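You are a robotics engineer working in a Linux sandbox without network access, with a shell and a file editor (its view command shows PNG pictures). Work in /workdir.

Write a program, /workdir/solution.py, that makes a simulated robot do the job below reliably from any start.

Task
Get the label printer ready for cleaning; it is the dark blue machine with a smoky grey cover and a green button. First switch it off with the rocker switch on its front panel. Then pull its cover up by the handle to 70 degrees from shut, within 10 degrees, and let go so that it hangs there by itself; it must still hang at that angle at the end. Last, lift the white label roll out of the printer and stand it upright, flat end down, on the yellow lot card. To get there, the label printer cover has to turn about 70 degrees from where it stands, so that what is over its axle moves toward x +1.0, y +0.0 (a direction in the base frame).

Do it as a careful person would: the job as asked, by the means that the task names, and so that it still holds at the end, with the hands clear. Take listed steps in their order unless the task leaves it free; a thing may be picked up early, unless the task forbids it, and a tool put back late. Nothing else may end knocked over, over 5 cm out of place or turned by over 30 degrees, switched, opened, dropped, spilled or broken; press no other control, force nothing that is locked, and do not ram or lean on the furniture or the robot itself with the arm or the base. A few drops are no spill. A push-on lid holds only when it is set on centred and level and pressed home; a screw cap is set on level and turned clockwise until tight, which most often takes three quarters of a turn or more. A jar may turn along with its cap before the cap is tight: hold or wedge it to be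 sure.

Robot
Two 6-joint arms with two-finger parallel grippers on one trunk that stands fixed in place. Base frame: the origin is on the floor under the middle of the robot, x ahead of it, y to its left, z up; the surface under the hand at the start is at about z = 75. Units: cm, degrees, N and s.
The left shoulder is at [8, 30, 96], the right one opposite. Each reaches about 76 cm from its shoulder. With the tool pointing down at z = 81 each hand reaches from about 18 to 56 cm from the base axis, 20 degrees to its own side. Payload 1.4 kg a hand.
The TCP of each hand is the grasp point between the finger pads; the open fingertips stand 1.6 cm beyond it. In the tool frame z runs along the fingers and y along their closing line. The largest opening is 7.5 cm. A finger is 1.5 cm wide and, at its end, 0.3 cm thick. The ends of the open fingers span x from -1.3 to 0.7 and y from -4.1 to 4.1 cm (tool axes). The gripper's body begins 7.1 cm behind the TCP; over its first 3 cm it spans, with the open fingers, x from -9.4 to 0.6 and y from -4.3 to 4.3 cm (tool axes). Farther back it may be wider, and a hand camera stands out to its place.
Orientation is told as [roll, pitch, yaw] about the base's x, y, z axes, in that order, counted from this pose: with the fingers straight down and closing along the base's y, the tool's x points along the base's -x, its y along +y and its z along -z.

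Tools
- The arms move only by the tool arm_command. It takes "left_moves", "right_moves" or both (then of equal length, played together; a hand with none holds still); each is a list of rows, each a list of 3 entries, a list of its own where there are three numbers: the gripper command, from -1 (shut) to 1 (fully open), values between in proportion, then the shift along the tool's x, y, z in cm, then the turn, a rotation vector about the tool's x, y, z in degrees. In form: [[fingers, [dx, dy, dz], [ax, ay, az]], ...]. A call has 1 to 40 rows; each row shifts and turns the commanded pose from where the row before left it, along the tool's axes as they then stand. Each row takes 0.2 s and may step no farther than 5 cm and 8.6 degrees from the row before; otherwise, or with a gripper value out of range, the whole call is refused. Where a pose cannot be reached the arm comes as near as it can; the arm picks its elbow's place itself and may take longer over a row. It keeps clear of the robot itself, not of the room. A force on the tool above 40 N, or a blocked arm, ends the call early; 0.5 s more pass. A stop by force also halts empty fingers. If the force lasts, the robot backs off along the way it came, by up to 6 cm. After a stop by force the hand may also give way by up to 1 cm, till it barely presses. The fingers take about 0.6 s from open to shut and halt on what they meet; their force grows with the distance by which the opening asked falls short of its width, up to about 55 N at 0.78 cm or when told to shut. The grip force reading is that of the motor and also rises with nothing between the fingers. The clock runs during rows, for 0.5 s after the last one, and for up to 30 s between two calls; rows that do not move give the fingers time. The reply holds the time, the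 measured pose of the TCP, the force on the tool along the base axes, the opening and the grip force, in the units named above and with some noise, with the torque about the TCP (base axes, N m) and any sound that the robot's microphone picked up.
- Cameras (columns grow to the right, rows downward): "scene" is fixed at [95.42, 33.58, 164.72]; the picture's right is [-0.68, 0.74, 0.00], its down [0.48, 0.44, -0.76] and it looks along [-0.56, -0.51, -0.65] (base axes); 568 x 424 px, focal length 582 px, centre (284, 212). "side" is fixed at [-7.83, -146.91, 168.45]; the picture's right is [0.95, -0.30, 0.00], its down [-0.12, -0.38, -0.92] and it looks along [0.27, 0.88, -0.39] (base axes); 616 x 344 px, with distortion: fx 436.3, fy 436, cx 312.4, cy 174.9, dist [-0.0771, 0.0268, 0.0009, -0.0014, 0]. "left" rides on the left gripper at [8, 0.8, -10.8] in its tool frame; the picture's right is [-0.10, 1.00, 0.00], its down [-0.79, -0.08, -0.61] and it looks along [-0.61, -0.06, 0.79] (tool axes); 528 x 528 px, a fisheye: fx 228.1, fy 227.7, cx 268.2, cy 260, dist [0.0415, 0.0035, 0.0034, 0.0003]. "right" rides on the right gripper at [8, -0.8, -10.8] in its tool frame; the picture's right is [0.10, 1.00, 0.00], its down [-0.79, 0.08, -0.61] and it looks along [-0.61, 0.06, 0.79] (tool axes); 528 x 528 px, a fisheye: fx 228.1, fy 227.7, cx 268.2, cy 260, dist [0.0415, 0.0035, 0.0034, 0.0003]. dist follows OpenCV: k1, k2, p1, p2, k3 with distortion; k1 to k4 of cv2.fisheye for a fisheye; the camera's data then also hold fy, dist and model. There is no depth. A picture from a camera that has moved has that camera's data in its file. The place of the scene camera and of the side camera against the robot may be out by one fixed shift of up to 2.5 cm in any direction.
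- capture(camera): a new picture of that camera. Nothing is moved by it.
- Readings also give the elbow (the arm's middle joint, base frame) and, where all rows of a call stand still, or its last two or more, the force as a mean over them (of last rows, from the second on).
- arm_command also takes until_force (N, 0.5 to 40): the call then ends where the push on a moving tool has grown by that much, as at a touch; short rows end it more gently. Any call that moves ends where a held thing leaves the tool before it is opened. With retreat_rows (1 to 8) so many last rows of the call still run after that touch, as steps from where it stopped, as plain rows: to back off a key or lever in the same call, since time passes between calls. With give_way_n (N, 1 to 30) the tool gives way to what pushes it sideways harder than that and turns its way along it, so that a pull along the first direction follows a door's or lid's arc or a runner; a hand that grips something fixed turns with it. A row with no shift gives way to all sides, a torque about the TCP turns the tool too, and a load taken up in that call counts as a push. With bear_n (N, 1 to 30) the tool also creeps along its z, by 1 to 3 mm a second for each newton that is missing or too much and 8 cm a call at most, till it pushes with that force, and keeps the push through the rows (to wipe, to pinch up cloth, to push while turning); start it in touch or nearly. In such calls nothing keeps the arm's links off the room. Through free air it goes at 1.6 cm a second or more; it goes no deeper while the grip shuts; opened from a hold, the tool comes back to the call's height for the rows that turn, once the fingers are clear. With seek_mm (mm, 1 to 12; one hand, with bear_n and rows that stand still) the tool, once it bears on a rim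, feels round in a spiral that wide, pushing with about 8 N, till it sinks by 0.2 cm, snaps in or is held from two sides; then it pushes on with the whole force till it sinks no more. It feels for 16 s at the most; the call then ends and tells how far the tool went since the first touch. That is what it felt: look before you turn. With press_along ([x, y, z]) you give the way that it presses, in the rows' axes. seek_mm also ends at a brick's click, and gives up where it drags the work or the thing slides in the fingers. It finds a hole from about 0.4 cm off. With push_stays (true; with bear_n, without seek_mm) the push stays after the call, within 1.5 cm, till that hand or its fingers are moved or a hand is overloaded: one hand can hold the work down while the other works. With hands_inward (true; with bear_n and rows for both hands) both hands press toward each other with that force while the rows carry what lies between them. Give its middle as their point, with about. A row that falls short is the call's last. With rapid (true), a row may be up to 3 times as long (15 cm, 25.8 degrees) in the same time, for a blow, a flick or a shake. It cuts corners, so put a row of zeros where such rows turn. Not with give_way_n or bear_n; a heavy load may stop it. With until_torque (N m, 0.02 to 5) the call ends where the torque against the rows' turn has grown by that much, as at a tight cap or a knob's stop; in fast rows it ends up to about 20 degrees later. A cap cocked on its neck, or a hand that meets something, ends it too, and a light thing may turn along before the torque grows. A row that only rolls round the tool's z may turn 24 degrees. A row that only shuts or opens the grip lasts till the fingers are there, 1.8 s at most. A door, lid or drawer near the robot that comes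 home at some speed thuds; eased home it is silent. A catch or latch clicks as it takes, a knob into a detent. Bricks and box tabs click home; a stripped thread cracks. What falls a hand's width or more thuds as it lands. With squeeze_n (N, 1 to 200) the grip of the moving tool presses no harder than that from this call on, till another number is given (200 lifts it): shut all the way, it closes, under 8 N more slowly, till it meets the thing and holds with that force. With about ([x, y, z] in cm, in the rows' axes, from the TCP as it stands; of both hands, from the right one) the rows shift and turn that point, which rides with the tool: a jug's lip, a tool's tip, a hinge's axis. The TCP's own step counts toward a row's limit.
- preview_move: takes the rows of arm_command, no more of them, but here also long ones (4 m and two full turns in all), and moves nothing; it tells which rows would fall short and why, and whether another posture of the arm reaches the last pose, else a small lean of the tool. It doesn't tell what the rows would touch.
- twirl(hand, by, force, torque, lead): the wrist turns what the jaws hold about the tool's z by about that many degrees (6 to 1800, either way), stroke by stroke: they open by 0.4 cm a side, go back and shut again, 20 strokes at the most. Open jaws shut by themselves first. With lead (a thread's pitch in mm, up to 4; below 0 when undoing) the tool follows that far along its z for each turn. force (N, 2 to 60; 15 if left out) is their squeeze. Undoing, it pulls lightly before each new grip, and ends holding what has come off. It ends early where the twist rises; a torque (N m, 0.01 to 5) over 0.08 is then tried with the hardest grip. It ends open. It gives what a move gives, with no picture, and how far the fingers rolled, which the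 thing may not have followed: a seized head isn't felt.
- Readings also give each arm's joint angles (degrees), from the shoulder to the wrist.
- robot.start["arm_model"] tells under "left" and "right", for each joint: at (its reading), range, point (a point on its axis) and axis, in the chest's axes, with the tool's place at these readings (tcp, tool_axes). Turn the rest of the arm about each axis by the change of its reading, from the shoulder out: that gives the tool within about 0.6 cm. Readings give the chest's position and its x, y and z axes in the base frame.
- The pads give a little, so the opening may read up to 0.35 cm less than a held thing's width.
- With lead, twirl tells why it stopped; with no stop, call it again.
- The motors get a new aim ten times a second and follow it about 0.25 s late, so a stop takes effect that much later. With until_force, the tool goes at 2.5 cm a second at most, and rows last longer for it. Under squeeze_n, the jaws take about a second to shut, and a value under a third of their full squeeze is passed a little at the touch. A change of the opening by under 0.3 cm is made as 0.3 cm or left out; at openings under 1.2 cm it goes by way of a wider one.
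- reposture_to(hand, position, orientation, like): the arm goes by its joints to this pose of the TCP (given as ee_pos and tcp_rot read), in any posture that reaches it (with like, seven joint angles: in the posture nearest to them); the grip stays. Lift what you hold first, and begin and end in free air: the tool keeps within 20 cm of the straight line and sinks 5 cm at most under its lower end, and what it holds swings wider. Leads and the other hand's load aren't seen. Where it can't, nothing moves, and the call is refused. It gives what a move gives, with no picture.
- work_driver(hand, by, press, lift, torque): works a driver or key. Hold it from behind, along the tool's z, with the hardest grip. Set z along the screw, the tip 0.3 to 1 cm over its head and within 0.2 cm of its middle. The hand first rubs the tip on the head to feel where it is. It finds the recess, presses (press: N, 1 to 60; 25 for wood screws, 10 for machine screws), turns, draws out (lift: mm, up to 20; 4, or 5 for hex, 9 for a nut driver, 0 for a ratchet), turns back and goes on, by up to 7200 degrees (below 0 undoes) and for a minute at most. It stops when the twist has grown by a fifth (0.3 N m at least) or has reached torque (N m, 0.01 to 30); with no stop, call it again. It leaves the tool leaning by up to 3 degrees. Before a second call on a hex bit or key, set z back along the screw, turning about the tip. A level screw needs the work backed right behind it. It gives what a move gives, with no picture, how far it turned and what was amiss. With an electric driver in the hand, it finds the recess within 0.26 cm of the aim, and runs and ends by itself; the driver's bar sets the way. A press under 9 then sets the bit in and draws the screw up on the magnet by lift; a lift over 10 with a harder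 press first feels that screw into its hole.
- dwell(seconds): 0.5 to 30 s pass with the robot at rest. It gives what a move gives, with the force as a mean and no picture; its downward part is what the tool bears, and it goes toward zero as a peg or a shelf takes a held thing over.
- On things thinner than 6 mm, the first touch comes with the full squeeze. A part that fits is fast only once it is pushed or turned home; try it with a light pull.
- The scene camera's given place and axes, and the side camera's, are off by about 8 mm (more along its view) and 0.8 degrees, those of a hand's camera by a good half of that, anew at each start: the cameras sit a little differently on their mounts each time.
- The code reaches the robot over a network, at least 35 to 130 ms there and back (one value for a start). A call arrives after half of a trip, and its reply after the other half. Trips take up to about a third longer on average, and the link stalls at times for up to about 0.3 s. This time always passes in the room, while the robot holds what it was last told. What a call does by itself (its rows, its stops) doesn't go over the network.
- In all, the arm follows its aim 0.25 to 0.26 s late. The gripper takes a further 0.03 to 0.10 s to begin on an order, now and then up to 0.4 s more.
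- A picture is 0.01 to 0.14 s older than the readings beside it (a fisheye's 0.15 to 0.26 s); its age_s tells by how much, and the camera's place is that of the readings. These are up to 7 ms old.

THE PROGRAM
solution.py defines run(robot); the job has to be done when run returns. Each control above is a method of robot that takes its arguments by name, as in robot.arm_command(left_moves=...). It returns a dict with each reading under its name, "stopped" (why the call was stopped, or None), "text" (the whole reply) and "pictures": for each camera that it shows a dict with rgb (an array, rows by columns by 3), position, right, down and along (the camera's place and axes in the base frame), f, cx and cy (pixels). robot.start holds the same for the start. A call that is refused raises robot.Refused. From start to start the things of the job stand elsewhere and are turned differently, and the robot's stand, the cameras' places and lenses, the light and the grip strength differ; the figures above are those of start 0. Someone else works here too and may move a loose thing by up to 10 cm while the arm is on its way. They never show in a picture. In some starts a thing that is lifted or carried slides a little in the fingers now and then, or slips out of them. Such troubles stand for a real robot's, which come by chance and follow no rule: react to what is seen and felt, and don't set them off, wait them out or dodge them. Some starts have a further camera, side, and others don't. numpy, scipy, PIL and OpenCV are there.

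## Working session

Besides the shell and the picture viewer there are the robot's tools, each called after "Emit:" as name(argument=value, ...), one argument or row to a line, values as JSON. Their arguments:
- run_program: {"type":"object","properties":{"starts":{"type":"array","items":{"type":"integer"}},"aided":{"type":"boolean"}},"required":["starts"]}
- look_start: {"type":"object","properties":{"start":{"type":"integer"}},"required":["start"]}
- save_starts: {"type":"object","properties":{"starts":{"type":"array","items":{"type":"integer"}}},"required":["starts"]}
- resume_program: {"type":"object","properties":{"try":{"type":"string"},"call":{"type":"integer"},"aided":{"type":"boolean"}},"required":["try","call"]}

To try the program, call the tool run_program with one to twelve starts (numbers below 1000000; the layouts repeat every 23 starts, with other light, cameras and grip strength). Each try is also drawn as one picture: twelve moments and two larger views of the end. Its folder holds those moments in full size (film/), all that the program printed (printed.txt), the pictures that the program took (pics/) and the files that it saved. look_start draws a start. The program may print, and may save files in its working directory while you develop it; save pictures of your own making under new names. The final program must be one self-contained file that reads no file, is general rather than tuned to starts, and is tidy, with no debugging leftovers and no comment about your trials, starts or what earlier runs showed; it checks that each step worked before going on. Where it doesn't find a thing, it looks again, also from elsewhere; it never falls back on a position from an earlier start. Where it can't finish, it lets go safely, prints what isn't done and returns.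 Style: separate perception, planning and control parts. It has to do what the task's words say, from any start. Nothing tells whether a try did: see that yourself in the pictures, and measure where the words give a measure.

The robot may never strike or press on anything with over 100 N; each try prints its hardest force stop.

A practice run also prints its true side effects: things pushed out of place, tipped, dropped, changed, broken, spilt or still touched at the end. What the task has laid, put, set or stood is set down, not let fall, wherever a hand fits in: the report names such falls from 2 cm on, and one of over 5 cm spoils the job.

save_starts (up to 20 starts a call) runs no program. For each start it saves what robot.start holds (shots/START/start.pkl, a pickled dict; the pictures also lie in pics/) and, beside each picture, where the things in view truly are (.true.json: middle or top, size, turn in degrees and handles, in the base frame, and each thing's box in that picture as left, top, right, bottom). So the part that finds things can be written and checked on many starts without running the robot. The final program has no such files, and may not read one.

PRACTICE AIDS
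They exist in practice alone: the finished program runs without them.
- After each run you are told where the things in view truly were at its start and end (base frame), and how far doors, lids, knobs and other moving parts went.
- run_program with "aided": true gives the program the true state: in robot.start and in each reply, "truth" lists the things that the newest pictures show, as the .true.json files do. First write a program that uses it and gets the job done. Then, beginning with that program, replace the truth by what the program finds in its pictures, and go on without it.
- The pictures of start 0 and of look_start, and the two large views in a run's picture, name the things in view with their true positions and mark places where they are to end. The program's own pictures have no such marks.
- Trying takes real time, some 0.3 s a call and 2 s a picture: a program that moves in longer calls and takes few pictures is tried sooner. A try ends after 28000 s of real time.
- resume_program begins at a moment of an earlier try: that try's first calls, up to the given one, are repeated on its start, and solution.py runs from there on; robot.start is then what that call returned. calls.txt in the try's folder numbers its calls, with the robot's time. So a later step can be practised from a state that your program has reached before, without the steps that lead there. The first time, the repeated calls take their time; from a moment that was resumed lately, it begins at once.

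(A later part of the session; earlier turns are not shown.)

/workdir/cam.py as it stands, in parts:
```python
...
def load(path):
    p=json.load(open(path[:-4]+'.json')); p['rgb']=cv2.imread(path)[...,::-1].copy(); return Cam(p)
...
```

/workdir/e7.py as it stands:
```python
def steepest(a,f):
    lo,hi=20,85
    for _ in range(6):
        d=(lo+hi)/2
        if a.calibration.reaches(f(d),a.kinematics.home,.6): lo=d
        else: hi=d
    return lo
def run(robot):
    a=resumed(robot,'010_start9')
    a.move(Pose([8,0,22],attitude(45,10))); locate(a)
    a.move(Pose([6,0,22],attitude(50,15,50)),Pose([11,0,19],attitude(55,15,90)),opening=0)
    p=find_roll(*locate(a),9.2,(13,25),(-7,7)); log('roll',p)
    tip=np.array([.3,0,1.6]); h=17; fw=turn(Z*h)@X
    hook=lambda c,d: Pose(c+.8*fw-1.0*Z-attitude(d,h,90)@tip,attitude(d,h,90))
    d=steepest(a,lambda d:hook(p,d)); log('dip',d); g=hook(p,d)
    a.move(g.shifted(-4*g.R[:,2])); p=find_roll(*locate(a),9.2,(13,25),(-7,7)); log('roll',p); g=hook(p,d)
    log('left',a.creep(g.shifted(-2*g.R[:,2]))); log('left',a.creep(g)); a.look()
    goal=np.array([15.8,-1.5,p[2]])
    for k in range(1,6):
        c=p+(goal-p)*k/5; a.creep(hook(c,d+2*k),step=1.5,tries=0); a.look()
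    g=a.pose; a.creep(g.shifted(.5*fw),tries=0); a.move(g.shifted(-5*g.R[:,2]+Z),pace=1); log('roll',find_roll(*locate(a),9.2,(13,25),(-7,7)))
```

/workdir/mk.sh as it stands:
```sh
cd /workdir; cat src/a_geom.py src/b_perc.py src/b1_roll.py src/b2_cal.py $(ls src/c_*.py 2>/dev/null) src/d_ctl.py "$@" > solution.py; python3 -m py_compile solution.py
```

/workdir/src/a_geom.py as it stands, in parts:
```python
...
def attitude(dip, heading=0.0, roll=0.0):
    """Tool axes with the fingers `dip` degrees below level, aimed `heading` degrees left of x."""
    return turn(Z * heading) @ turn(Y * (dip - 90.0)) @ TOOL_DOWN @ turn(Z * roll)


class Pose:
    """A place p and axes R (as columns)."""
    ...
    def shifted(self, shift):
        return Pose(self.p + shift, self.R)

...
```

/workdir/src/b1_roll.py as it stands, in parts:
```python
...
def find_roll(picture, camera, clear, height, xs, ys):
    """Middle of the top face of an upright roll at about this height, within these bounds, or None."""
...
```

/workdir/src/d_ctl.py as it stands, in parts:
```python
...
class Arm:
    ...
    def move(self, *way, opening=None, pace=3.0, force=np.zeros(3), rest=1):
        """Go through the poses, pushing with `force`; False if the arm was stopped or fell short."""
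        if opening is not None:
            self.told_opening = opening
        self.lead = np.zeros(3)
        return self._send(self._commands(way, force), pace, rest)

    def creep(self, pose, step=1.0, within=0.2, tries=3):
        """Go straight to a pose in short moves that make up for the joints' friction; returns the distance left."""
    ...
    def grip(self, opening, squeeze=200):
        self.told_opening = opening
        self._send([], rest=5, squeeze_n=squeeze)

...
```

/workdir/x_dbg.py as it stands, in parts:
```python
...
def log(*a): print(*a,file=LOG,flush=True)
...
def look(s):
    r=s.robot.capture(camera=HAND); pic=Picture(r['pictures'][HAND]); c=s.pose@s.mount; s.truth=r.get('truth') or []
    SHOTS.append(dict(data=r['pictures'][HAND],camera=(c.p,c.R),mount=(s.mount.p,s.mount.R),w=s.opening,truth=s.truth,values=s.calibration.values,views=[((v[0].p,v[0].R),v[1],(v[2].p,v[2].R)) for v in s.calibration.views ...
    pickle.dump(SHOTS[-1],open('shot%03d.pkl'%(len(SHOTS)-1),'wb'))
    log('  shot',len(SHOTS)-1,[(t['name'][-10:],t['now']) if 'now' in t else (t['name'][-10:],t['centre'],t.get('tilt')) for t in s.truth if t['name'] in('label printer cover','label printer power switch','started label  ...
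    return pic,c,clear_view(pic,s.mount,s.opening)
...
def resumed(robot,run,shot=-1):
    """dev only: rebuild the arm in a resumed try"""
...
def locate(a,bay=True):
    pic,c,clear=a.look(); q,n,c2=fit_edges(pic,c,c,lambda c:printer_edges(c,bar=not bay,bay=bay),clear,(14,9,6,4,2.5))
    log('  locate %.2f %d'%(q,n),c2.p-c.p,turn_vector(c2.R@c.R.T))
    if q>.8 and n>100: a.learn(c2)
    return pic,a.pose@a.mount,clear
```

```bash
cd /workdir && cat e4.py && cat x_ctl.py | head -150; cat lg.sh; ls runs/012_start9 runs/012_start9/film; cat runs/012_start9/log.txt | tail -40
```

```text
def run(robot):
    T={t['name']:t for t in robot.start['truth']}
    a=Arm(robot)
    a.raw([Pose([36,-30,96],attitude(90)),Pose([27,-42,90],attitude(105))],w=3.5); a.calib()
    a.raw([Pose([36,-30,100],attitude(90))],w=0)
    a.o=np.array(T['label printer cover']['pivot'])-[29.4,0,10.3]
    a.go(Pose([-7,0,20],attitude(55))); a.locate(True)
    R=attitude(50); tip=np.array([.65,0,1.6])
    at=lambda v,n: Pose(on_panel(8.8,v,n)-R@tip,R)
    a.go(at(3,5)); a.locate()
    a.go(at(2.6,1.1),step=1); a.locate(); a.state()
    a.go(at(1.0,1.1),step=.5)
    for F in np.arange(2,26,2):
        a.push(at(min(0.8,a.here().outward(tip)@SLOPE-.2),1.1),F*unit(-SLOPE-.1*FACING),step=1); h=a.here().outward(tip); log('   F',F,'tip',np.array([h[1],h@SLOPE,h@FACING]))
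        a.cap(); a.state()
        if h@SLOPE<-0.75 or F>13: break
    a.go(at(0.5,1.3)); a.go(at(1.5,3),at(3,6)); a.locate(); a.state()
    if [t for t in a.truth if t['name']=='label printer power switch'][0]['now']>10: return
    R=attitude(20,0,90)
    a.go(Pose([-4,0,20],attitude(30)),Pose(handle(0)-R@Z*7,R),w=3); a.locate()
    a.go(Pose(handle(0)-R@Z*3,R)); a.locate()
    a.go(Pose(handle(0)-R@Z*0.1,R),step=1)
    a.go(w=0,hold=5,squeeze_n=25); a.cap(); a.state()
    def ang():
        d=a.here().p-[29.4,0,10.3]; return np.degrees(np.arctan2(d[2],-d[0]))-8.35, np.hypot(d[0],d[2])
    F=0
    for k in range(45):
        th,rad=ang(); goal=min(70,th+3)
        if th>68.5: break
        Rr=attitude(20-goal*17/70,0,90); tang=unit(handle(goal+.1)-handle(goal))
        a.push(Pose(handle(goal)-Rr@Z*.1,Rr),F*tang,step=1.5)
        t2,rad=ang(); log('   F',F,'ang %.1f rad %.2f'%(t2,rad),'dip %.1f'%np.degrees(-np.arcsin(a.here().R[2,2])))
        F=np.clip(F+0.5*(goal-t2),0,22)
        if k%4==3: a.cap(); a.state()
    th,rad=ang(); h=a.here()
    if th<50: a.go(h); a.go(w=3,hold=4); return
    a.go(h); a.cap(); a.state()
    a.go(w=3,hold=4); a.cap(); a.state()
    a.go(h.shifted(-h.R@Z*8),step=1.5); a.cap(); a.state()
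    a.go(Pose([3,0,30],attitude(10,0,90)),Pose([-6,0,26],attitude(40)),w=7.5); a.locate(bar=False); a.state()
    a.go(Pose([-2,0,24],attitude(55))); a.locate(bar=False)
    a.go(Pose([6,0,20],attitude(52))); a.cap()
    a.go(Pose([11,0,16],attitude(48,15))); a.cap()
    a.go(Pose([6,0,22],attitude(50,15,50)),Pose([11,0,19],attitude(55,15,100))); a.cap()
    log([t for t in a.truth if 'roll' in t['name']])
    a.go(Pose([6,0,22],attitude(50,15,50)),Pose([-2,0,24],attitude(55))); a.locate(bar=False)
import pickle
np.set_printoptions(precision=2,suppress=True,linewidth=200)
LOG=open('log.txt','w')
def log(*a): print(*a,file=LOG,flush=True)
def readpose(r,h='right'): return Pose(r[h+'_ee_pos'],Rotation.from_euler('xyz',r[h+'_tcp_rot'],degrees=True).as_matrix()@TOOL_DOWN)
class Arm:
    def __init__(s,robot):
        s.r=robot; s.last=robot.start; s.w=7.5; s.cmd=readpose(s.last); s.shots=[]
        s.nom=Pose([8,-.8,-10.8],Rotation.from_matrix(np.array([[.0976,.9952,0],[-.787,.0772,-.612],[-.609,.0597,.791]]).T).as_matrix())
        s.K=Kinematics(pickle.load(open('/workdir/shots/1/start.pkl','rb')) if 'arm_model' not in robot.start else robot.start,'right'); s.mount=s.nom; s.o=np.zeros(3); s.E=np.eye(3)
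    def here(s):
        m=readpose(s.last); return Pose(m.p-s.o,s.E@m.R)
    def raw(s,way,w=None,step=3.0,rot=7.0,hold=0,**kw):
        if w is not None: s.w=w
        g=s.w/3.75-1; rows=[]; c=s.cmd
        for t in way:
            v=turn_vector(c.R.T@t.R); n=max(1,int(np.ceil(max(np.linalg.norm(t.p-c.p)/step,np.linalg.norm(v)/rot)))); d=(t.p-c.p)/n
            for k in range(n):
                rows.append([g,(c.R.T@d).tolist(),(v/n).tolist()]); c=Pose(c.p+d,c.R@turn(v/n))
        rows+=[[g,[0,0,0],[0,0,0]]]*hold
        for i in range(0,len(rows),40):
            s.last=s.r.arm_command(right_moves=rows[i:i+40],**kw)
            if s.last['stopped']: break
        s.cmd=readpose(s.last) if s.last['stopped'] else c; s.show()
    def show(s):
        L=s.last; m=readpose(L)
        log('t',L['clock'],'here',s.here().p,'dp',m.p-s.cmd.p,'dR',turn_vector(m.R@s.cmd.R.T).round(1),'F',L['right_wrist_force'],'w',L['right_gripper_width'],L['right_gripper_force'],'q',np.round(L['right_joint angles']).astype(int),L['stopped'] or '',[l for l in L['text'].split('\n') if not l.startswith(('left_','right_','chest','clock','right joints'))] or '')
    def go(s,*way,**kw): s.raw([Pose(t.p+s.o,s.E.T@t.R) for t in way],**kw)
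    def q(s): return np.array(s.last['right_joint angles'])[s.K.used]
    def push(s,t,F,**kw): s.raw([s.K.loaded(Pose(t.p+s.o,s.E.T@t.R),s.q(),F)],**kw)
    def cap(s,tag=''):
        r=s.r.capture(camera='right'); s.shots.append((tag,r,s.last,(s.mount.p,s.mount.R),s.o,s.E)); pickle.dump(s.shots,open('log.pkl','wb')); s.truth=r.get('truth')
        return Picture(r['pictures']['right'])
    def state(s):
        log('   truth',[(t['name'][-12:],t.get('now',t['centre'])) for t in s.truth if 'label' in t['name']])
    def calib(s):
        pic=s.cap('fingers'); w=s.last['right_gripper_width']; s.mount=fit_mount(pic,s.nom,w,find_fingertips(pic,s.nom,w)); log('mount',s.mount.p-s.nom.p)
    def locate(s,coarse=False,bar=True):
        pic=s.cap(); m=pic.reported@s.nom.inverse(); prior=Pose(m.p-s.o,s.E@m.R)@s.mount
        c=match_panel(pic,prior)[1] if coarse else prior
        q,n,c=fit_edges(pic,c,prior,lambda c:printer_edges(c,bar=bar),clear_view(pic,s.mount,s.last['right_gripper_width']),(14,9,6,4,2.5))
        T=c@s.mount.inverse(); log('   locate q %.2f n %d'%(q,n),'o',m.p-T.p,'E',turn_vector(T.R@m.R.T))
        if q>0.85: s.o=m.p-T.p; s.E=T.R@m.R.T
def handle(a): 
    a=np.radians(a+8.35); return np.array([29.4-22.03*np.cos(a),0,10.3+22.03*np.sin(a)])
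d=$(ls -d /workdir/runs/*|tail -1); echo $d; tail -n +${1:-1} $d/log.txt | sed -E "s/ dR \[[^]]*\]//; s/\('print button', -?0.0\)//; s/ q \[[^]]*\]//" | cut -c1-${2:-200}
runs/012_start9:
calls.txt
film
film.png
log.txt
pics
printed.txt
shot000.pkl
shot001.pkl
shot002.pkl
shot003.pkl
shot004.pkl
shot005.pkl
shot006.pkl
shot007.pkl
shot008.pkl
shot009.pkl
solution.py

runs/012_start9/film:
00_76s.png
01_81s.png
02_86s.png
03_92s.png
04_98s.png
05_104s.png
06_116s.png
07_123s.png
08_130s.png
09_137s.png
10_145s.png
11_149s.png
t 123.1 at [10.91  0.29 18.65] dip 56 lag [-0.12  0.28 -0.34] F [-6.7, -2.0, -2.4] w 0.0 28.5 q [17 46 46 57 93 86]  
  shot 1 [('wer switch', -0.0), ('nter cover', 70.3), ('label roll', [71.3, -9.9, 87.5], 0), ('lot card', [29.0, -7.0, 75.0], 0)]
  locate 0.96 224 [-0.11  0.03  0.09] [-0.16 -0.01 -0.08]
roll [22.14  0.05  9.55]
dip 38.28125
t 124.9 at [18.54 -0.79 12.1 ] dip 39 lag [-0.27  0.48  0.08] F [-2.1, -0.2, 1.8] w 0.0 28.5 q [14 52 61 19 88 83]  
  shot 2 [('wer switch', -0.0), ('nter cover', 70.3), ('label roll', [71.3, -9.9, 87.5], 0), ('lot card', [29.0, -7.0, 75.0], 0)]
  locate 0.94 87 [-0.    0.98 -0.49] [-1.65  0.1  -0.53]
roll [22.41 -0.42  9.52]
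t 126.2 at [18.96 -0.49 11.28] dip 39 lag [-0.31  0.44 -0.37] F [-13.4, -3.9, -0.7] w 0.0 28.4 q [14 54 59 19 88 83]  
t 127.4 at [19.89 -0.96 11.19] dip 39 lag [-0.19  0.44 -0.23] F [-8.6, -1.1, -0.1] w 0.0 28.4 q [13 56 55 21 88 83]  
t 128.5 at [20.58 -1.29 10.7 ] dip 39 lag [-0.17  0.38 -0.28] F [-7.5, -1.0, -0.9] w 0.0 27.6 q [13 59 52 22 87 82]  
left 0.059555831900233905
t 129.7 at [21.35 -1.1  10.29] dip 39 lag [-0.15  0.34 -0.05] F [-6.0, -0.9, -0.3] w 0.0 27.8 q [13 61 48 23 87 82]  
t 130.8 at [22.16 -0.88 10.15] dip 38 lag [-0.03  0.33  0.51] F [-5.4, -0.5, 1.1] w 0.0 28.3 q [13 64 43 24 87 82]  
t 131.8 at [22.29 -0.87 10.13] dip 37 lag [0.17 0.33 0.86] F [0.6, -0.7, 2.4] w 0.0 28.1 q [13 64 44 22 87 82]  
t 132.8 at [22.51 -0.73 10.11] dip 36 lag [0.55 0.48 1.19] F [5.5, 1.3, 3.5] w 0.0 28.9 q [13 64 45 20 87 82]  
t 133.7 at [22.53 -0.78 10.13] dip 35 lag [0.87 0.52 1.56] F [7.8, 1.5, 2.7] w 0.0 28.3 q [13 63 48 17 87 82]  
left 0.7814354871157143
  shot 3 [('wer switch', -0.0), ('nter cover', 70.3), ('label roll', [71.8, -9.8, 87.5], 0), ('lot card', [29.0, -7.0, 75.0], 0)]
t 134.9 at [22.07 -0.86 10.18] dip 33 lag [1.11 0.57 1.64] F [6.1, 2.5, 2.0] w 0.0 28.4 q [13 60 54 12 87 81]  
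t 136.3 at [21.26 -0.9  10.12] dip 35 lag [1.43 0.72 2.02] F [7.3, 2.1, 1.4] w 0.0 28.3 q [13 58 57 13 87 82]  
  shot 4 [('wer switch', -0.0), ('nter cover', 70.3), ('label roll', [71.4, -9.9, 87.5], 0), ('lot card', [29.0, -7.0, 75.0], 0)]
t 137.3 at [20.58 -1.01 10.11] dip 34 lag [1.21 0.6  1.69] F [7.1, 1.7, 3.4] w 0.0 28.0 q [13 56 62  9 87 82]  
t 138.4 at [20.01 -1.03 10.09] dip 37 lag [1.55 0.77 1.9 ] F [2.1, -1.0, 1.7] w 0.0 27.8 q [13 56 60 14 87 82]  
  shot 5 [('wer switch', -0.0), ('nter cover', 70.3), ('label roll', [70.3, -10.1, 87.5], 0), ('lot card', [29.0, -7.0, 75.0], 0)]
t 139.4 at [19.28 -1.17 10.06] dip 36 lag [1.26 0.63 1.57] F [3.9, -0.2, 1.8] w 0.0 28.4 q [13 53 65 11 87 82]  
t 140.6 at [18.66 -1.29 10.11] dip 39 lag [1.56 0.75 1.81] F [5.9, 2.0, 2.3] w 0.0 28.5 q [13 53 64 15 88 82]  
  shot 6 [('wer switch', -0.0), ('nter cover', 70.3), ('label roll', [69.0, -10.4, 87.5], 0), ('lot card', [29.0, -7.0, 75.0], 0)]
t 141.6 at [17.95 -1.41 10.09] dip 39 lag [1.29 0.62 1.53] F [6.3, 1.2, 2.1] w 0.0 28.7 q [13 51 68 13 88 83]  
t 142.8 at [17.31 -1.48 10.09] dip 41 lag [1.54 0.76 1.72] F [4.8, 1.0, 1.3] w 0.0 28.2 q [13 50 67 17 88 82]  
  shot 7 [('wer switch', -0.0), ('nter cover', 70.3), ('label roll', [67.8, -10.7, 87.5], 0), ('lot card', [29.0, -7.0, 75.0], 0)]
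t 143.8 at [16.69 -1.63 10.07] dip 41 lag [1.36 0.62 1.47] F [5.3, 1.1, 1.8] w 0.0 28.5 q [13 48 70 15 88 82]  
t 144.9 at [16.   -1.72 10.05] dip 44 lag [1.56 0.72 1.59] F [0.7, -0.3, 0.7] w 0.0 28.0 q [13 48 69 19 88 82]  
  shot 8 [('wer switch', -0.0), ('nter cover', 70.3), ('label roll', [66.6, -11.0, 87.5], 0), ('lot card', [29.0, -7.0, 75.0], 0)]
t 146.3 at [16.17 -1.69 10.06] dip 41 lag [0.88 0.41 1.29] F [2.7, 1.3, 2.3] w 0.0 27.9 q [13 47 72 15 88 82]  
t 148.5 at [12.76 -2.44 13.2 ] dip 45 lag [ 0.15  0.36 -1.28] F [5.8, 1.7, -0.7] w 0.0 28.4 q [13 39 77 22 88 82]  
  shot 9 [('wer switch', -0.0), ('nter cover', 70.3), ('label roll', [65.7, -11.1, 87.5], 0), ('lot card', [29.0, -7.0, 75.0], 0)]
  locate 0.85 143 [0.14 0.07 0.08] [-0.08  0.81 -0.1 ]
roll [16.75 -1.33  9.24]
```

```bash
cd /workdir && cat e3.py; cat e6.py; python3 -c "
import json,glob
for f in sorted(glob.glob('shots/9/pics/*.true.json')):
    print(f)
    for t in json.load(open(f))['things']: print('  ',{k:v for k,v in t.items() if k!='box'})
" | cut -c1-330
```

```text
def run(robot):
    T={t['name']:t for t in robot.start['truth']}
    a=Arm(robot)
    a.raw([Pose([36,-30,96],attitude(90)),Pose([27,-42,90],attitude(105))],w=3.5); a.calib()
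    a.raw([Pose([36,-30,100],attitude(90))],w=0)
    a.o=np.array(T['label printer cover']['pivot'])-[29.4,0,10.3]
    a.go(Pose([-7,0,20],attitude(55))); a.locate(True)
    R=attitude(50); tip=np.array([.65,0,1.6])
    at=lambda v,n: Pose(on_panel(8.8,v,n)-R@tip,R)
    a.go(at(3,5)); a.locate()
    a.go(at(2.6,1.1),step=1); a.locate(); a.state()
    a.go(at(1.0,1.1),step=.5)
    for F in np.arange(2,26,2):
        a.push(at(min(0.8,a.here().outward(tip)@SLOPE-.2),1.1),F*unit(-SLOPE-.1*FACING),step=1); h=a.here().outward(tip); log('   F',F,'tip',np.array([h[1],h@SLOPE,h@FACING]))
        a.cap(); a.state()
        if h@SLOPE<-0.75 or F>13: break
    a.go(at(0.5,1.3)); a.go(at(1.5,3),at(3,6)); a.locate(); a.state()
    if [t for t in a.truth if t['name']=='label printer power switch'][0]['now']>10: return
    R=attitude(20,0,90)
    a.go(Pose([-4,0,20],attitude(30)),Pose(handle(0)-R@Z*7,R),w=3); a.locate()
    a.go(Pose(handle(0)-R@Z*3,R)); a.locate()
    a.go(Pose(handle(0)-R@Z*0.1,R),step=1)
    a.go(w=0,hold=5,squeeze_n=25); a.cap(); a.state()
    def ang():
        d=a.here().p-[29.4,0,10.3]; return np.degrees(np.arctan2(d[2],-d[0]))-8.35, np.hypot(d[0],d[2])
    F=0
    for k in range(45):
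        th,rad=ang(); goal=min(70,th+3)
        if th>68.5: break
        Rr=attitude(20-goal*17/70,0,90); tang=unit(handle(goal+.1)-handle(goal))
        a.push(Pose(handle(goal)-Rr@Z*.1,Rr),F*tang,step=1.5)
        t2,rad=ang(); log('   F',F,'ang %.1f rad %.2f'%(t2,rad),'dip %.1f'%np.degrees(-np.arcsin(a.here().R[2,2])))
        F=np.clip(F+0.5*(goal-t2),0,22)
        if k%4==3: a.cap(); a.state()
    th,rad=ang(); h=a.here()
    if th<50: a.go(h); a.go(w=3,hold=4); return
    a.go(h); a.cap(); a.state()
    a.go(w=3,hold=4); a.cap(); a.state()
    a.go(h.shifted(-h.R@Z*8),step=1.5); a.cap(); a.state()
    a.go(Pose([3,0,30],attitude(10,0,90)),Pose([0,0,26],attitude(35)),w=7.5); a.locate(bar=False); a.state()
    a.go(Pose([5,0,24],attitude(45))); a.locate(bar=False)
    a.go(Pose([11,0,20],attitude(40))); a.locate(bar=False); log([t for t in a.truth if 'roll' in t['name']])
    robot.capture(camera='scene')
def run(robot):
    a=Arm(robot); out=[]
    for P in (Pose([62,-22,104],attitude(45,10)),Pose([30,-14,92],attitude(60,40))):
        a.move(Pose([45,-25,104],attitude(70)),P); t0=a.told; q0=a.joints
        seq=[0,.5,1,1.5,2,2.5,3,3.5,4,3.5,3,2.5,2,1.5,1,.5,0,-.5,-1,-1.5,-2,-1.5,-1,-.5,0,.5,1,1.5,2,-2,2]
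        for d in seq:
            a._send([a.kinematics.bent(t0,q0,d*np.array([1,1,1,1,1,1.]))],pace=1)
            m=read_pose(a.reply); J=a.kinematics.forward(a.joints)[1]
            lag=np.degrees(np.linalg.solve(J,np.r_[m.p-a.told.p,np.radians(turn_vector(m.R@a.told.R.T))]))
            out.append(np.r_[d,a.joints-q0,lag])
    np.save('hyst.npy',out)
shots/9/pics/000_left.true.json
   {'name': 'label printer power switch', 'centre': [48.2, -1.2, 82.8], 'handles': [[47.9, -1.2, 83.4]], 'moves': 'turns', 'axis': [0.0, 1.0, 0.0], 'pivot': [48.8, -1.2, 81.4], 'now': 50.0, 'shut_open': [0.0, 50.0]}
   {'name': 'label printer cover', 'centre': [67.9, -10.0, 92.8], 'handles': [[56.4, -10.0, 94.9]], 'moves': 'turns', 'axis': [0.0, 1.0, 0.0], 'pivot': [78.2, -10.0, 91.7], 'now': -0.0, 'shut_open': [0.0, 100.0]}
   {'name': 'lot card', 'centre': [29.0, -7.0, 75.0], 'size': [12.7, 7.6, 0.1], 'yaw': -85.0, 'tilt': 0, 'foot_top_z': [75.0, 75.1]}
   {'name': 'date coder heat switch', 'centre': [47.3, 34.0, 81.8], 'handles': [[46.7, 34.0, 82.0]], 'moves': 'turns', 'axis': [0.0, 1.0, 0.0], 'pivot': [48.8, 34.0, 81.4], 'now': -0.0, 'shut_open': [0.0, 50.0]}
   {'name': 'check weigher power switch', 'centre': [49.2, -37.2, 82.8], 'handles': [[48.9, -37.2, 83.4]], 'moves': 'turns', 'axis': [0.0, 1.0, 0.0], 'pivot': [49.8, -37.2, 81.4], 'now': 50.0, 'shut_open': [0.0, 50.0]}
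   {'name': 'pre-inked stamp', 'centre': [35.0, -21.0, 78.9], 'size': [6.2, 3.2, 7.8], 'yaw': -90.0, 'tilt': 0, 'foot_top_z': [75.0, 82.8], 'handles': [[35.0, -21.0, 81.0]]}
   {'name': 'label printer print button', 'centre': [49.0, -17.8, 82.9], 'handles': [[48.6, -17.8, 83.2]], 'moves': 'slides', 'axis': [0.77, 0.0, -0.64], 'now': -0.0, 'shut_open': [0.0, 0.5]}
   {'name': 'packing list', 'centre': [32.0, 20.0, 75.0], 'corners': [[40.1, 30.0, 75.0], [25.4, 31.0, 75.0], [23.9, 10.0, 75.0], [38.6, 9.0, 75.0]], 'top_z': 75.2, 'own_corners': [[23.9, 10.0, 75.0], [38.6, 9.0, 75.0], [40.1, 30.0, 75.0], [25.4, 31.0, 75.0]], 'lies_open': 1.0}
   {'name': 'sample pouch', 'centre': [32.0, 52.0, 75.2], 'corners': [[36.5, 45.5, 75.5], [36.5, 58.5, 75.5], [27.5, 58.5, 75.5], [27.5, 45.5, 75.5]], 'top_z': 75.5}
   {'name': 'check weigher tare button', 'centre': [50.0, -58.0, 82.9], 'handles': [[49.6, -58.0, 83.2]], 'moves': 'slides', 'axis': [0.77, 0.0, -0.64], 'now': -0.0, 'shut_open': [0.0, 0.5]}
   {'name': 'check weigher pan', 'centre': [65.5, -48.0, 86.8], 'moves': 'slides', 'axis': [0.0, 0.0, -1.0], 'now': -0.0, 'shut_open': [-0.3, 1.1]}
   {'name': 'pouch sealer time dial', 'centre': [47.9, 62.0, 82.2], 'handles': [[47.3, 62.0, 82.7]], 'moves': 'turns', 'axis': [0.77, 0.0, -0.64], 'pivot': [48.8, 62.0, 81.4], 'now': 0.0, 'shut_open': [0.0, 120.0]}
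   {'name': 'date coder arm', 'centre': [70.0, 24.0, 105.8], 'handles': [[54.9, 24.0, 114.8]], 'moves': 'turns', 'axis': [0.0, -1.0, 0.0], 'pivot': [84.3, 24.0, 96.2], 'now': -0.0, 'shut_open': [0.0, 34.0]}
   {'name': 'pouch sealer power switch', 'centre': [48.2, 69.5, 82.8], 'handles': [[47.9, 69.5, 83.4]], 'moves': 'turns', 'axis': [0.0, 1.0, 0.0], 'pivot': [48.8, 69.5, 81.4], 'now': 50.0, 'shut_open': [0.0, 50.0]}
   {'name': 'sample pouch', 'centre': [32.0, 68.0, 75.2], 'corners': [[36.5, 61.5, 75.5], [36.5, 74.5, 75.5], [27.5, 74.5, 75.5], [27.5, 61.5, 75.5]], 'top_z': 75.5}
   {'name': 'code scanner power switch', 'centre': [49.2, -72.0, 82.8], 'handles': [[48.9, -72.0, 83.4]], 'moves': 'turns', 'axis': [0.0, 1.0, 0.0], 'pivot': [49.8, -72.0, 81.4], 'now': 50.0, 'shut_open': [0.0, 50.0]}
shots/9/pics/000_right.true.json
   {'name': 'label printer power switch', 'centre': [48.2, -1.2, 82.8], 'handles': [[47.9, -1.2, 83.4]], 'moves': 'turns', 'axis': [0.0, 1.0, 0.0], 'pivot': [48.8, -1.2, 81.4], 'now': 50.0, 'shut_open': [0.0, 50.0]}
   {'name': 'label printer cover', 'centre': [67.9, -10.0, 92.8], 'handles': [[56.4, -10.0, 94.9]], 'moves': 'turns', 'axis': [0.0, 1.0, 0.0], 'pivot': [78.2, -10.0, 91.7], 'now': -0.0, 'shut_open': [0.0, 100.0]}
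   {'name': 'lot card', 'centre': [29.0, -7.0, 75.0], 'size': [12.7, 7.6, 0.1], 'yaw': -85.0, 'tilt': 0, 'foot_top_z': [75.0, 75.1]}
   {'name': 'date coder heat switch', 'centre': [47.3, 34.0, 81.8], 'handles': [[46.7, 34.0, 82.0]], 'moves': 'turns', 'axis': [0.0, 1.0, 0.0], 'pivot': [48.8, 34.0, 81.4], 'now': -0.0, 'shut_open': [0.0, 50.0]}
   {'name': 'check weigher power switch', 'centre': [49.2, -37.2, 82.8], 'handles': [[48.9, -37.2, 83.4]], 'moves': 'turns', 'axis': [0.0, 1.0, 0.0], 'pivot': [49.8, -37.2, 81.4], 'now': 50.0, 'shut_open': [0.0, 50.0]}
   {'name': 'pre-inked stamp', 'centre': [35.0, -21.0, 78.9], 'size': [6.2, 3.2, 7.8], 'yaw': -90.0, 'tilt': 0, 'foot_top_z': [75.0, 82.8], 'handles': [[35.0, -21.0, 81.0]]}
   {'name': 'label printer print button', 'centre': [49.0, -17.8, 82.9], 'handles': [[48.6, -17.8, 83.2]], 'moves': 'slides', 'axis': [0.77, 0.0, -0.64], 'now': -0.0, 'shut_open': [0.0, 0.5]}
   {'name': 'packing list', 'centre': [32.0, 20.0, 75.0], 'corners': [[40.1, 30.0, 75.0], [25.4, 31.0, 75.0], [23.9, 10.0, 75.0], [38.6, 9.0, 75.0]], 'top_z': 75.2, 'own_corners': [[23.9, 10.0, 75.0], [38.6, 9.0, 75.0], [40.1, 30.0, 75.0], [25.4, 31.0, 75.0]], 'lies_open': 1.0}
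   {'name': 'sample pouch', 'centre': [32.0, 52.0, 75.2], 'corners': [[36.5, 45.5, 75.5], [36.5, 58.5, 75.5], [27.5, 58.5, 75.5], [27.5, 45.5, 75.5]], 'top_z': 75.5}
   {'name': 'check weigher tare button', 'centre': [50.0, -58.0, 82.9], 'handles': [[49.6, -58.0, 83.2]], 'moves': 'slides', 'axis': [0.77, 0.0, -0.64], 'now': -0.0, 'shut_open': [0.0, 0.5]}
   {'name': 'check weigher pan', 'centre': [65.5, -48.0, 86.8], 'moves': 'slides', 'axis': [0.0, 0.0, -1.0], 'now': -0.0, 'shut_open': [-0.3, 1.1]}
   {'name': 'pouch sealer time dial', 'centre': [47.9, 62.0, 82.2], 'handles': [[47.3, 62.0, 82.7]], 'moves': 'turns', 'axis': [0.77, 0.0, -0.64], 'pivot': [48.8, 62.0, 81.4], 'now': 0.0, 'shut_open': [0.0, 120.0]}
   {'name': 'date coder arm', 'centre': [70.0, 24.0, 105.8], 'handles': [[54.9, 24.0, 114.8]], 'moves': 'turns', 'axis': [0.0, -1.0, 0.0], 'pivot': [84.3, 24.0, 96.2], 'now': -0.0, 'shut_open': [0.0, 34.0]}
   {'name': 'pouch sealer power switch', 'centre': [48.2, 69.5, 82.8], 'handles': [[47.9, 69.5, 83.4]], 'moves': 'turns', 'axis': [0.0, 1.0, 0.0], 'pivot': [48.8, 69.5, 81.4], 'now': 50.0, 'shut_open': [0.0, 50.0]}
   {'name': 'sample pouch', 'centre': [32.0, 68.0, 75.2], 'corners': [[36.5, 61.5, 75.5], [36.5, 74.5, 75.5], [27.5, 74.5, 75.5], [27.5, 61.5, 75.5]], 'top_z': 75.5}
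   {'name': 'code scanner power switch', 'centre': [49.2, -72.0, 82.8], 'handles': [[48.9, -72.0, 83.4]], 'moves': 'turns', 'axis': [0.0, 1.0, 0.0], 'pivot': [49.8, -72.0, 81.4], 'now': 50.0, 'shut_open': [0.0, 50.0]}
shots/9/pics/000_scene.true.json
   {'name': 'label printer power switch', 'centre': [48.2, -1.2, 82.8], 'handles': [[47.9, -1.2, 83.4]], 'moves': 'turns', 'axis': [0.0, 1.0, 0.0], 'pivot': [48.8, -1.2, 81.4], 'now': 50.0, 'shut_open': [0.0, 50.0]}
   {'name': 'label printer cover', 'centre': [67.9, -10.0, 92.8], 'handles': [[56.4, -10.0, 94.9]], 'moves': 'turns', 'axis': [0.0, 1.0, 0.0], 'pivot': [78.2, -10.0, 91.7], 'now': -0.0, 'shut_open': [0.0, 100.0]}
   {'name': 'lot card', 'centre': [29.0, -7.0, 75.0], 'size': [12.7, 7.6, 0.1], 'yaw': -85.0, 'tilt': 0, 'foot_top_z': [75.0, 75.1]}
   {'name': 'date coder heat switch', 'centre': [47.3, 34.0, 81.8], 'handles': [[46.7, 34.0, 82.0]], 'moves': 'turns', 'axis': [0.0, 1.0, 0.0], 'pivot': [48.8, 34.0, 81.4], 'now': -0.0, 'shut_open': [0.0, 50.0]}
   {'name': 'check weigher power switch', 'centre': [49.2, -37.2, 82.8], 'handles': [[48.9, -37.2, 83.4]], 'moves': 'turns', 'axis': [0.0, 1.0, 0.0], 'pivot': [49.8, -37.2, 81.4], 'now': 50.0, 'shut_open': [0.0, 50.0]}
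   {'name': 'pre-inked stamp', 'centre': [35.0, -21.0, 78.9], 'size': [6.2, 3.2, 7.8], 'yaw': -90.0, 'tilt': 0, 'foot_top_z': [75.0, 82.8], 'handles': [[35.0, -21.0, 81.0]]}
   {'name': 'label printer print button', 'centre': [49.0, -17.8, 82.9], 'handles': [[48.6, -17.8, 83.2]], 'moves': 'slides', 'axis': [0.77, 0.0, -0.64], 'now': -0.0, 'shut_open': [0.0, 0.5]}
   {'name': 'packing list', 'centre': [32.0, 20.0, 75.0], 'corners': [[40.1, 30.0, 75.0], [25.4, 31.0, 75.0], [23.9, 10.0, 75.0], [38.6, 9.0, 75.0]], 'top_z': 75.2, 'own_corners': [[23.9, 10.0, 75.0], [38.6, 9.0, 75.0], [40.1, 30.0, 75.0], [25.4, 31.0, 75.0]], 'lies_open': 1.0}
   {'name': 'sample pouch', 'centre': [32.0, 52.0, 75.2], 'corners': [[36.5, 45.5, 75.5], [36.5, 58.5, 75.5], [27.5, 58.5, 75.5], [27.5, 45.5, 75.5]], 'top_z': 75.5}
   {'name': 'check weigher tare button', 'centre': [50.0, -58.0, 82.9], 'handles': [[49.6, -58.0, 83.2]], 'moves': 'slides', 'axis': [0.77, 0.0, -0.64], 'now': -0.0, 'shut_open': [0.0, 0.5]}
   {'name': 'check weigher pan', 'centre': [65.5, -48.0, 86.8], 'moves': 'slides', 'axis': [0.0, 0.0, -1.0], 'now': -0.0, 'shut_open': [-0.3, 1.1]}
   {'name': 'pouch sealer time dial', 'centre': [47.9, 62.0, 82.2], 'handles': [[47.3, 62.0, 82.7]], 'moves': 'turns', 'axis': [0.77, 0.0, -0.64], 'pivot': [48.8, 62.0, 81.4], 'now': 0.0, 'shut_open': [0.0, 120.0]}
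   {'name': 'date coder arm', 'centre': [70.0, 24.0, 105.8], 'handles': [[54.9, 24.0, 114.8]], 'moves': 'turns', 'axis': [0.0, -1.0, 0.0], 'pivot': [84.3, 24.0, 96.2], 'now': -0.0, 'shut_open': [0.0, 34.0]}
   {'name': 'pouch sealer power switch', 'centre': [48.2, 69.5, 82.8], 'handles': [[47.9, 69.5, 83.4]], 'moves': 'turns', 'axis': [0.0, 1.0, 0.0], 'pivot': [48.8, 69.5, 81.4], 'now': 50.0, 'shut_open': [0.0, 50.0]}
   {'name': 'sample pouch', 'centre': [32.0, 68.0, 75.2], 'corners': [[36.5, 61.5, 75.5], [36.5, 74.5, 75.5], [27.5, 74.5, 75.5], [27.5, 61.5, 75.5]], 'top_z': 75.5}
   {'name': 'code scanner power switch', 'centre': [49.2, -72.0, 82.8], 'handles': [[48.9, -72.0, 83.4]], 'moves': 'turns', 'axis': [0.0, 1.0, 0.0], 'pivot': [49.8, -72.0, 81.4], 'now': 50.0, 'shut_open': [0.0, 50.0]}
shots/9/pics/000_side.true.json
   {'name': 'label printer power switch', 'centre': [48.2, -1.2, 82.8], 'handles': [[47.9, -1.2, 83.4]], 'moves': 'turns', 'axis': [0.0, 1.0, 0.0], 'pivot': [48.8, -1.2, 81.4], 'now': 50.0, 'shut_open': [0.0, 50.0]}
   {'name': 'label printer cover', 'centre': [67.9, -10.0, 92.8], 'handles': [[56.4, -10.0, 94.9]], 'moves': 'turns', 'axis': [0.0, 1.0, 0.0], 'pivot': [78.2, -10.0, 91.7], 'now': -0.0, 'shut_open': [0.0, 100.0]}
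   {'name': 'lot card', 'centre': [29.0, -7.0, 75.0], 'size': [12.7, 7.6, 0.1], 'yaw': -85.0, 'tilt': 0, 'foot_top_z': [75.0, 75.1]}
   {'name': 'date coder heat switch', 'centre': [47.3, 34.0, 81.8], 'handles': [[46.7, 34.0, 82.0]], 'moves': 'turns', 'axis': [0.0, 1.0, 0.0], 'pivot': [48.8, 34.0, 81.4], 'now': -0.0, 'shut_open': [0.0, 50.0]}
   {'name': 'check weigher power switch', 'centre': [49.2, -37.2, 82.8], 'handles': [[48.9, -37.2, 83.4]], 'moves': 'turns', 'axis': [0.0, 1.0, 0.0], 'pivot': [49.8, -37.2, 81.4], 'now': 50.0, 'shut_open': [0.0, 50.0]}
   {'name': 'pre-inked stamp', 'centre': [35.0, -21.0, 78.9], 'size': [6.2, 3.2, 7.8], 'yaw': -90.0, 'tilt': 0, 'foot_top_z': [75.0, 82.8], 'handles': [[35.0, -21.0, 81.0]]}
   {'name': 'label printer print button', 'centre': [49.0, -17.8, 82.9], 'handles': [[48.6, -17.8, 83.2]], 'moves': 'slides', 'axis': [0.77, 0.0, -0.64], 'now': -0.0, 'shut_open': [0.0, 0.5]}
   {'name': 'packing list', 'centre': [32.0, 20.0, 75.0], 'corners': [[40.1, 30.0, 75.0], [25.4, 31.0, 75.0], [23.9, 10.0, 75.0], [38.6, 9.0, 75.0]], 'top_z': 75.2, 'own_corners': [[23.9, 10.0, 75.0], [38.6, 9.0, 75.0], [40.1, 30.0, 75.0], [25.4, 31.0, 75.0]], 'lies_open': 1.0}
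   {'name': 'sample pouch', 'centre': [32.0, 52.0, 75.2], 'corners': [[36.5, 45.5, 75.5], [36.5, 58.5, 75.5], [27.5, 58.5, 75.5], [27.5, 45.5, 75.5]], 'top_z': 75.5}
   {'name': 'check weigher tare button', 'centre': [50.0, -58.0, 82.9], 'handles': [[49.6, -58.0, 83.2]], 'moves': 'slides', 'axis': [0.77, 0.0, -0.64], 'now': -0.0, 'shut_open': [0.0, 0.5]}
   {'name': 'check weigher pan', 'centre': [65.5, -48.0, 86.8], 'moves': 'slides', 'axis': [0.0, 0.0, -1.0], 'now': -0.0, 'shut_open': [-0.3, 1.1]}
   {'name': 'pouch sealer time dial', 'centre': [47.9, 62.0, 82.2], 'handles': [[47.3, 62.0, 82.7]], 'moves': 'turns', 'axis': [0.77, 0.0, -0.64], 'pivot': [48.8, 62.0, 81.4], 'now': 0.0, 'shut_open': [0.0, 120.0]}
   {'name': 'date coder arm', 'centre': [70.0, 24.0, 105.8], 'handles': [[54.9, 24.0, 114.8]], 'moves': 'turns', 'axis': [0.0, -1.0, 0.0], 'pivot': [84.3, 24.0, 96.2], 'now': -0.0, 'shut_open': [0.0, 34.0]}
   {'name': 'pouch sealer power switch', 'centre': [48.2, 69.5, 82.8], 'handles': [[47.9, 69.5, 83.4]], 'moves': 'turns', 'axis': [0.0, 1.0, 0.0], 'pivot': [48.8, 69.5, 81.4], 'now': 50.0, 'shut_open': [0.0, 50.0]}
   {'name': 'sample pouch', 'centre': [32.0, 68.0, 75.2], 'corners': [[36.5, 61.5, 75.5], [36.5, 74.5, 75.5], [27.5, 74.5, 75.5], [27.5, 61.5, 75.5]], 'top_z': 75.5}
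   {'name': 'code scanner power switch', 'centre': [49.2, -72.0, 82.8], 'handles': [[48.9, -72.0, 83.4]], 'moves': 'turns', 'axis': [0.0, 1.0, 0.0], 'pivot': [49.8, -72.0, 81.4], 'now': 50.0, 'shut_open': [0.0, 50.0]}
```

```bash
cd /workdir && cat > e8.py <<'EOF'
def pinch(c,dip,h,s):
    R=attitude(dip,h); return Pose(c+2.5*s*R[:,1]-R@[-.2,0,.05],R)
def run(robot):
    a=resumed(robot,'012_start9')
    a.move(Pose([9,-1,20],attitude(50,15,70)),Pose([4,0,21],attitude(52,5,0)),opening=4.2)
    p=find_roll(*locate(a),9.2,(13,25),(-7,7)); log('roll',p)
    h=8; s=-1
    d=steepest(a,lambda d:pinch(p,d,h,s)); log('dip',d); d=min(d,52); g=pinch(p,d,h,s)
    a.move(g.shifted(-6*g.R[:,2])); p=find_roll(*locate(a),9.2,(13,25),(-7,7)); log('roll',p); g=pinch(p,d,h,s)
    log('left',a.creep(g.shifted(-3*g.R[:,2])));p2=find_roll(*locate(a),9.2,(13,25),(-7,7)); log('roll',p2)
    log('left',a.creep(g,tries=1)); a.look()
    a.grip(0,30); a.look()
    g=a.pose
    a.move(g.shifted([-.5,0,3.5]),pace=1); a.look()
    a.move(Pose(g.p+[-2,0,8.5],attitude(d-4,h)),pace=1); a.look()
    a.move(Pose([3,0,19],attitude(d,15)),pace=2); a.look()
    a.move(Pose([-10,2,14],attitude(d,40)),pace=2); a.look()
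    card=np.array([-19.8,3,-6.1+5.5])
    g=pinch(card,d,50,s)
    a.move(g.shifted(7*Z),pace=2); a.look(); robot.capture(camera='scene')
    a.creep(g.shifted(2*Z)); a.look()
    for k in range(8):
        a.creep(g.shifted((1.5-.4*k)*Z),tries=0); a.look()
    a.move(a.pose); a.grip(4.2); a.look()
    g=a.pose; a.move(g.shifted(-4*g.R[:,2]+Z),g.shifted(-6*g.R[:,2]+8*Z),pace=1); a.look()
EOF
bash mk.sh x_dbg.py e8.py; tail -3 runs/012_start9/calls.txt
```

```text
164 146.3 s arm_command
165 148.5 s arm_command
166 148.5 s capture
```

Emit:
resume_program(
  try="012_start9",
  call=166,
  aided=true,
)

```text
start 9: the program crashed; ended at 152 s after 2 calls; force stops 0; side effects: none; picture: runs/013_start9/film.png
truly, at the start (base frame, cm): label printer power switch middle [48.2, -1.2, 82.8], turned to 50.0 degrees (shut 0.0, open 50.0); label printer cover middle [67.9, -10.0, 92.8], turned to -0.0 degrees (shut 0.0, open 100.0); lot card middle [29.0, -7.0, 75.0], turned -85.0 degrees; date coder heat switch middle [47.3, 34.0, 81.8], turned to -0.0 degrees (shut 0.0, open 50.0); check weigher power switch middle [49.2, -37.2, 82.8], turned to 50.0 degrees (shut 0.0, open 50.0); pre-inked stamp middle [35.0, -21.0, 78.9], turned -90.0 degrees; label printer print button middle [49.0, -17.8, 82.9], slid to -0.0 (shut 0.0, open 0.5); packing list middle [32.0, 20.0, 75.0], its own corners [[23.9, 10.0, 75.0], [38.6, 9.0, 75.0], [40.1, 30.0, 75.0], [25.4, 31.0, 75.0]], 100% lying open; sample pouch middle [32.0, 52.0, 75.2]; check weigher tare button middle [50.0, -58.0, 82.9], slid to -0.0 (shut 0.0, open 0.5); check weigher pan middle [65.5, -48.0, 86.8], slid to -0.0 (shut -0.3, open 1.1); pouch sealer time dial middle [47.9, 62.0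, 82.2], turned to 0.0 degrees (shut 0.0, open 120.0); date coder arm middle [70.0, 24.0, 105.8], turned to -0.0 degrees (shut 0.0, open 34.0); pouch sealer power switch middle [48.2, 69.5, 82.8], turned to 50.0 degrees (shut 0.0, open 50.0); sample pouch middle [32.0, 68.0, 75.2]; code scanner power switch middle [49.2, -72.0, 82.8], turned to 50.0 degrees (shut 0.0, open 50.0)
truly, at the end (base frame, cm): label printer power switch middle [47.3, -1.2, 81.8], turned to -0.0 degrees (shut 0.0, open 50.0); label printer cover middle [75.7, -10.0, 101.8], turned to 70.3 degrees (shut 0.0, open 100.0); started label roll middle [65.7, -11.1, 87.5], turned -68.0 degrees; lot card middle [29.0, -7.0, 75.0], turned -85.0 degrees; date coder heat switch middle [47.3, 34.0, 81.8], turned to -0.0 degrees (shut 0.0, open 50.0); packing list middle [32.0, 20.0, 75.0], its own corners [[23.9, 10.0, 75.0], [38.6, 9.0, 75.0], [40.1, 30.0, 75.0], [25.4, 31.0, 75.0]], 100% lying open; label printer print button middle [49.0, -17.8, 82.9], slid to -0.0 (shut 0.0, open 0.5); sample pouch middle [32.0, 52.0, 75.2]; pre-inked stamp middle [35.0, -21.0, 78.9], turned -90.0 degrees; check weigher power switch middle [49.2, -37.2, 82.8], turned to 50.0 degrees (shut 0.0, open 50.0); pouch sealer time dial middle [47.9, 62.0, 82.2], turned to 0.0 degrees (shut 0.0, open 120.0); date coder arm middle [70.0, 24.0, 105.8], turned to -0.0 degrees (shut 0.0, open 34.0); pouch sealer power switch middle [48.2, 69.5, 82.8], turned to 50.0 degrees (shut 0.0, open 50.0); sample pouch middle [32.0, 68.0, 75.2]; check weigher pan middle [65.5, -48.0, 86.8], slid to -0.0 (shut -0.3, open 1.1); weighing cup middle [87.0, -26.5, 79.0], turned -90.0 degrees
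truly, parts that move: label printer power switch turns from 0 (shut) to 50 (open) degrees: 50 at the start, -0 to 50 on the way, -0 at the end; label printer cover turns from 0 (shut) to 100 (open) degrees: -0 at the start, -0 to 70.3 on the way, 70.3 at the end; date coder heat switch turns from 0 (shut) to 50 (open) degrees: -0 at the start, -0 to -0 on the way, -0 at the end; check weigher power switch turns from 0 (shut) to 50 (open) degrees: 50 at the start, 50 to 50 on the way, 50 at the end; label printer print button slides from 0 (shut) to 5 (open) mm: -0 at the start, -0 to -0 on the way, -0 at the end; check weigher tare button slides from 0 (shut) to 5 (open) mm: -0 at the start, -0 to -0 on the way, -0 at the end; check weigher pan slides from -3 (shut) to 11 (open) mm: -0 at the start, -0 to -0 on the way, -0 at the end; pouch sealer time dial turns from 0 (shut) to 120 (open) degrees: 0 at the start, 0 to 0 on the way, 0 at the end
Traceback (most recent call last):
  File "solution.py", line 600, in run
    d=steepest(a,lambda d:pinch(p,d,h,s)); log('dip',d); d=min(d,52); g=pinch(p,d,h,s)
      ^^^^^^^^
NameError: name 'steepest' is not defined
```

```bash
cd /workdir && sed -n '/^def steepest/,/return lo/p' e7.py >> x_dbg.py && bash mk.sh x_dbg.py e8.py; grep -n "def steepest" solution.py
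```

```text
593:def steepest(a,f):
```

Emit:
resume_program(
  try="012_start9",
  call=166,
  aided=true,
)

```text
start 9: the program ran to its end; ended at 200 s after 56 calls; force stops 0; side effects: none; picture: runs/014_start9/film.png
truly, at the start (base frame, cm): label printer power switch middle [48.2, -1.2, 82.8], turned to 50.0 degrees (shut 0.0, open 50.0); label printer cover middle [67.9, -10.0, 92.8], turned to -0.0 degrees (shut 0.0, open 100.0); lot card middle [29.0, -7.0, 75.0], turned -85.0 degrees; date coder heat switch middle [47.3, 34.0, 81.8], turned to -0.0 degrees (shut 0.0, open 50.0); check weigher power switch middle [49.2, -37.2, 82.8], turned to 50.0 degrees (shut 0.0, open 50.0); pre-inked stamp middle [35.0, -21.0, 78.9], turned -90.0 degrees; label printer print button middle [49.0, -17.8, 82.9], slid to -0.0 (shut 0.0, open 0.5); packing list middle [32.0, 20.0, 75.0], its own corners [[23.9, 10.0, 75.0], [38.6, 9.0, 75.0], [40.1, 30.0, 75.0], [25.4, 31.0, 75.0]], 100% lying open; sample pouch middle [32.0, 52.0, 75.2]; check weigher tare button middle [50.0, -58.0, 82.9], slid to -0.0 (shut 0.0, open 0.5); check weigher pan middle [65.5, -48.0, 86.8], slid to -0.0 (shut -0.3, open 1.1); pouch sealer time dial middle [47.9, 62.0, 82.2], turned to 0.0 degrees (shut 0.0, open 120.0); date coder arm middle [70.0, 24.0, 105.8], turned to -0.0 degrees (shut 0.0, open 34.0); pouch sealer power switch middle [48.2, 69.5, 82.8], turned to 50.0 degrees (shut 0.0, open 50.0); sample pouch middle [32.0, 68.0, 75.2]; code scanner power switch middle [49.2, -72.0, 82.8], turned to 50.0 degrees (shut 0.0, open 50.0)
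truly, at the end (base frame, cm): label printer power switch middle [47.3, -1.2, 81.8], turned to -0.0 degrees (shut 0.0, open 50.0); label printer cover middle [75.7, -10.0, 101.8], turned to 70.3 degrees (shut 0.0, open 100.0); started label roll middle [28.2, -9.2, 77.8], turned -36.0 degrees; lot card middle [28.9, -7.1, 75.0], turned -87.0 degrees; date coder heat switch middle [47.3, 34.0, 81.8], turned to -0.0 degrees (shut 0.0, open 50.0); pre-inked stamp middle [35.0, -21.0, 78.9], turned -90.0 degrees; packing list middle [32.0, 20.0, 75.0], its own corners [[23.9, 10.0, 75.0], [38.6, 9.0, 75.0], [40.1, 30.0, 75.0], [25.4, 31.0, 75.0]], 100% lying open; label printer print button middle [49.0, -17.8, 82.9], slid to -0.0 (shut 0.0, open 0.5); sample pouch middle [32.0, 52.0, 75.2]; check weigher power switch middle [49.2, -37.2, 82.8], turned to 50.0 degrees (shut 0.0, open 50.0); pouch sealer time dial middle [47.9, 62.0, 82.2], turned to 0.0 degrees (shut 0.0, open 120.0); date coder arm middle [70.0, 24.0, 105.8], turned to -0.0 degrees (shut 0.0, open 34.0); pouch sealer power switch middle [48.2, 69.5, 82.8], turned to 50.0 degrees (shut 0.0, open 50.0); sample pouch middle [32.0, 68.0, 75.2]
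truly, parts that move: label printer power switch turns from 0 (shut) to 50 (open) degrees: 50 at the start, -0 to 50 on the way, -0 at the end; label printer cover turns from 0 (shut) to 100 (open) degrees: -0 at the start, -0 to 70.3 on the way, 70.3 at the end; date coder heat switch turns from 0 (shut) to 50 (open) degrees: -0 at the start, -0 to -0 on the way, -0 at the end; check weigher power switch turns from 0 (shut) to 50 (open) degrees: 50 at the start, 50 to 50 on the way, 50 at the end; label printer print button slides from 0 (shut) to 5 (open) mm: -0 at the start, -0 to -0 on the way, -0 at the end; check weigher tare button slides from 0 (shut) to 5 (open) mm: -0 at the start, -0 to -0 on the way, -0 at the end; check weigher pan slides from -3 (shut) to 11 (open) mm: -0 at the start, -0 to -0 on the way, -0 at the end; pouch sealer time dial turns from 0 (shut) to 120 (open) degrees: 0 at the start, 0 to 0 on the way, 0 at the end
```

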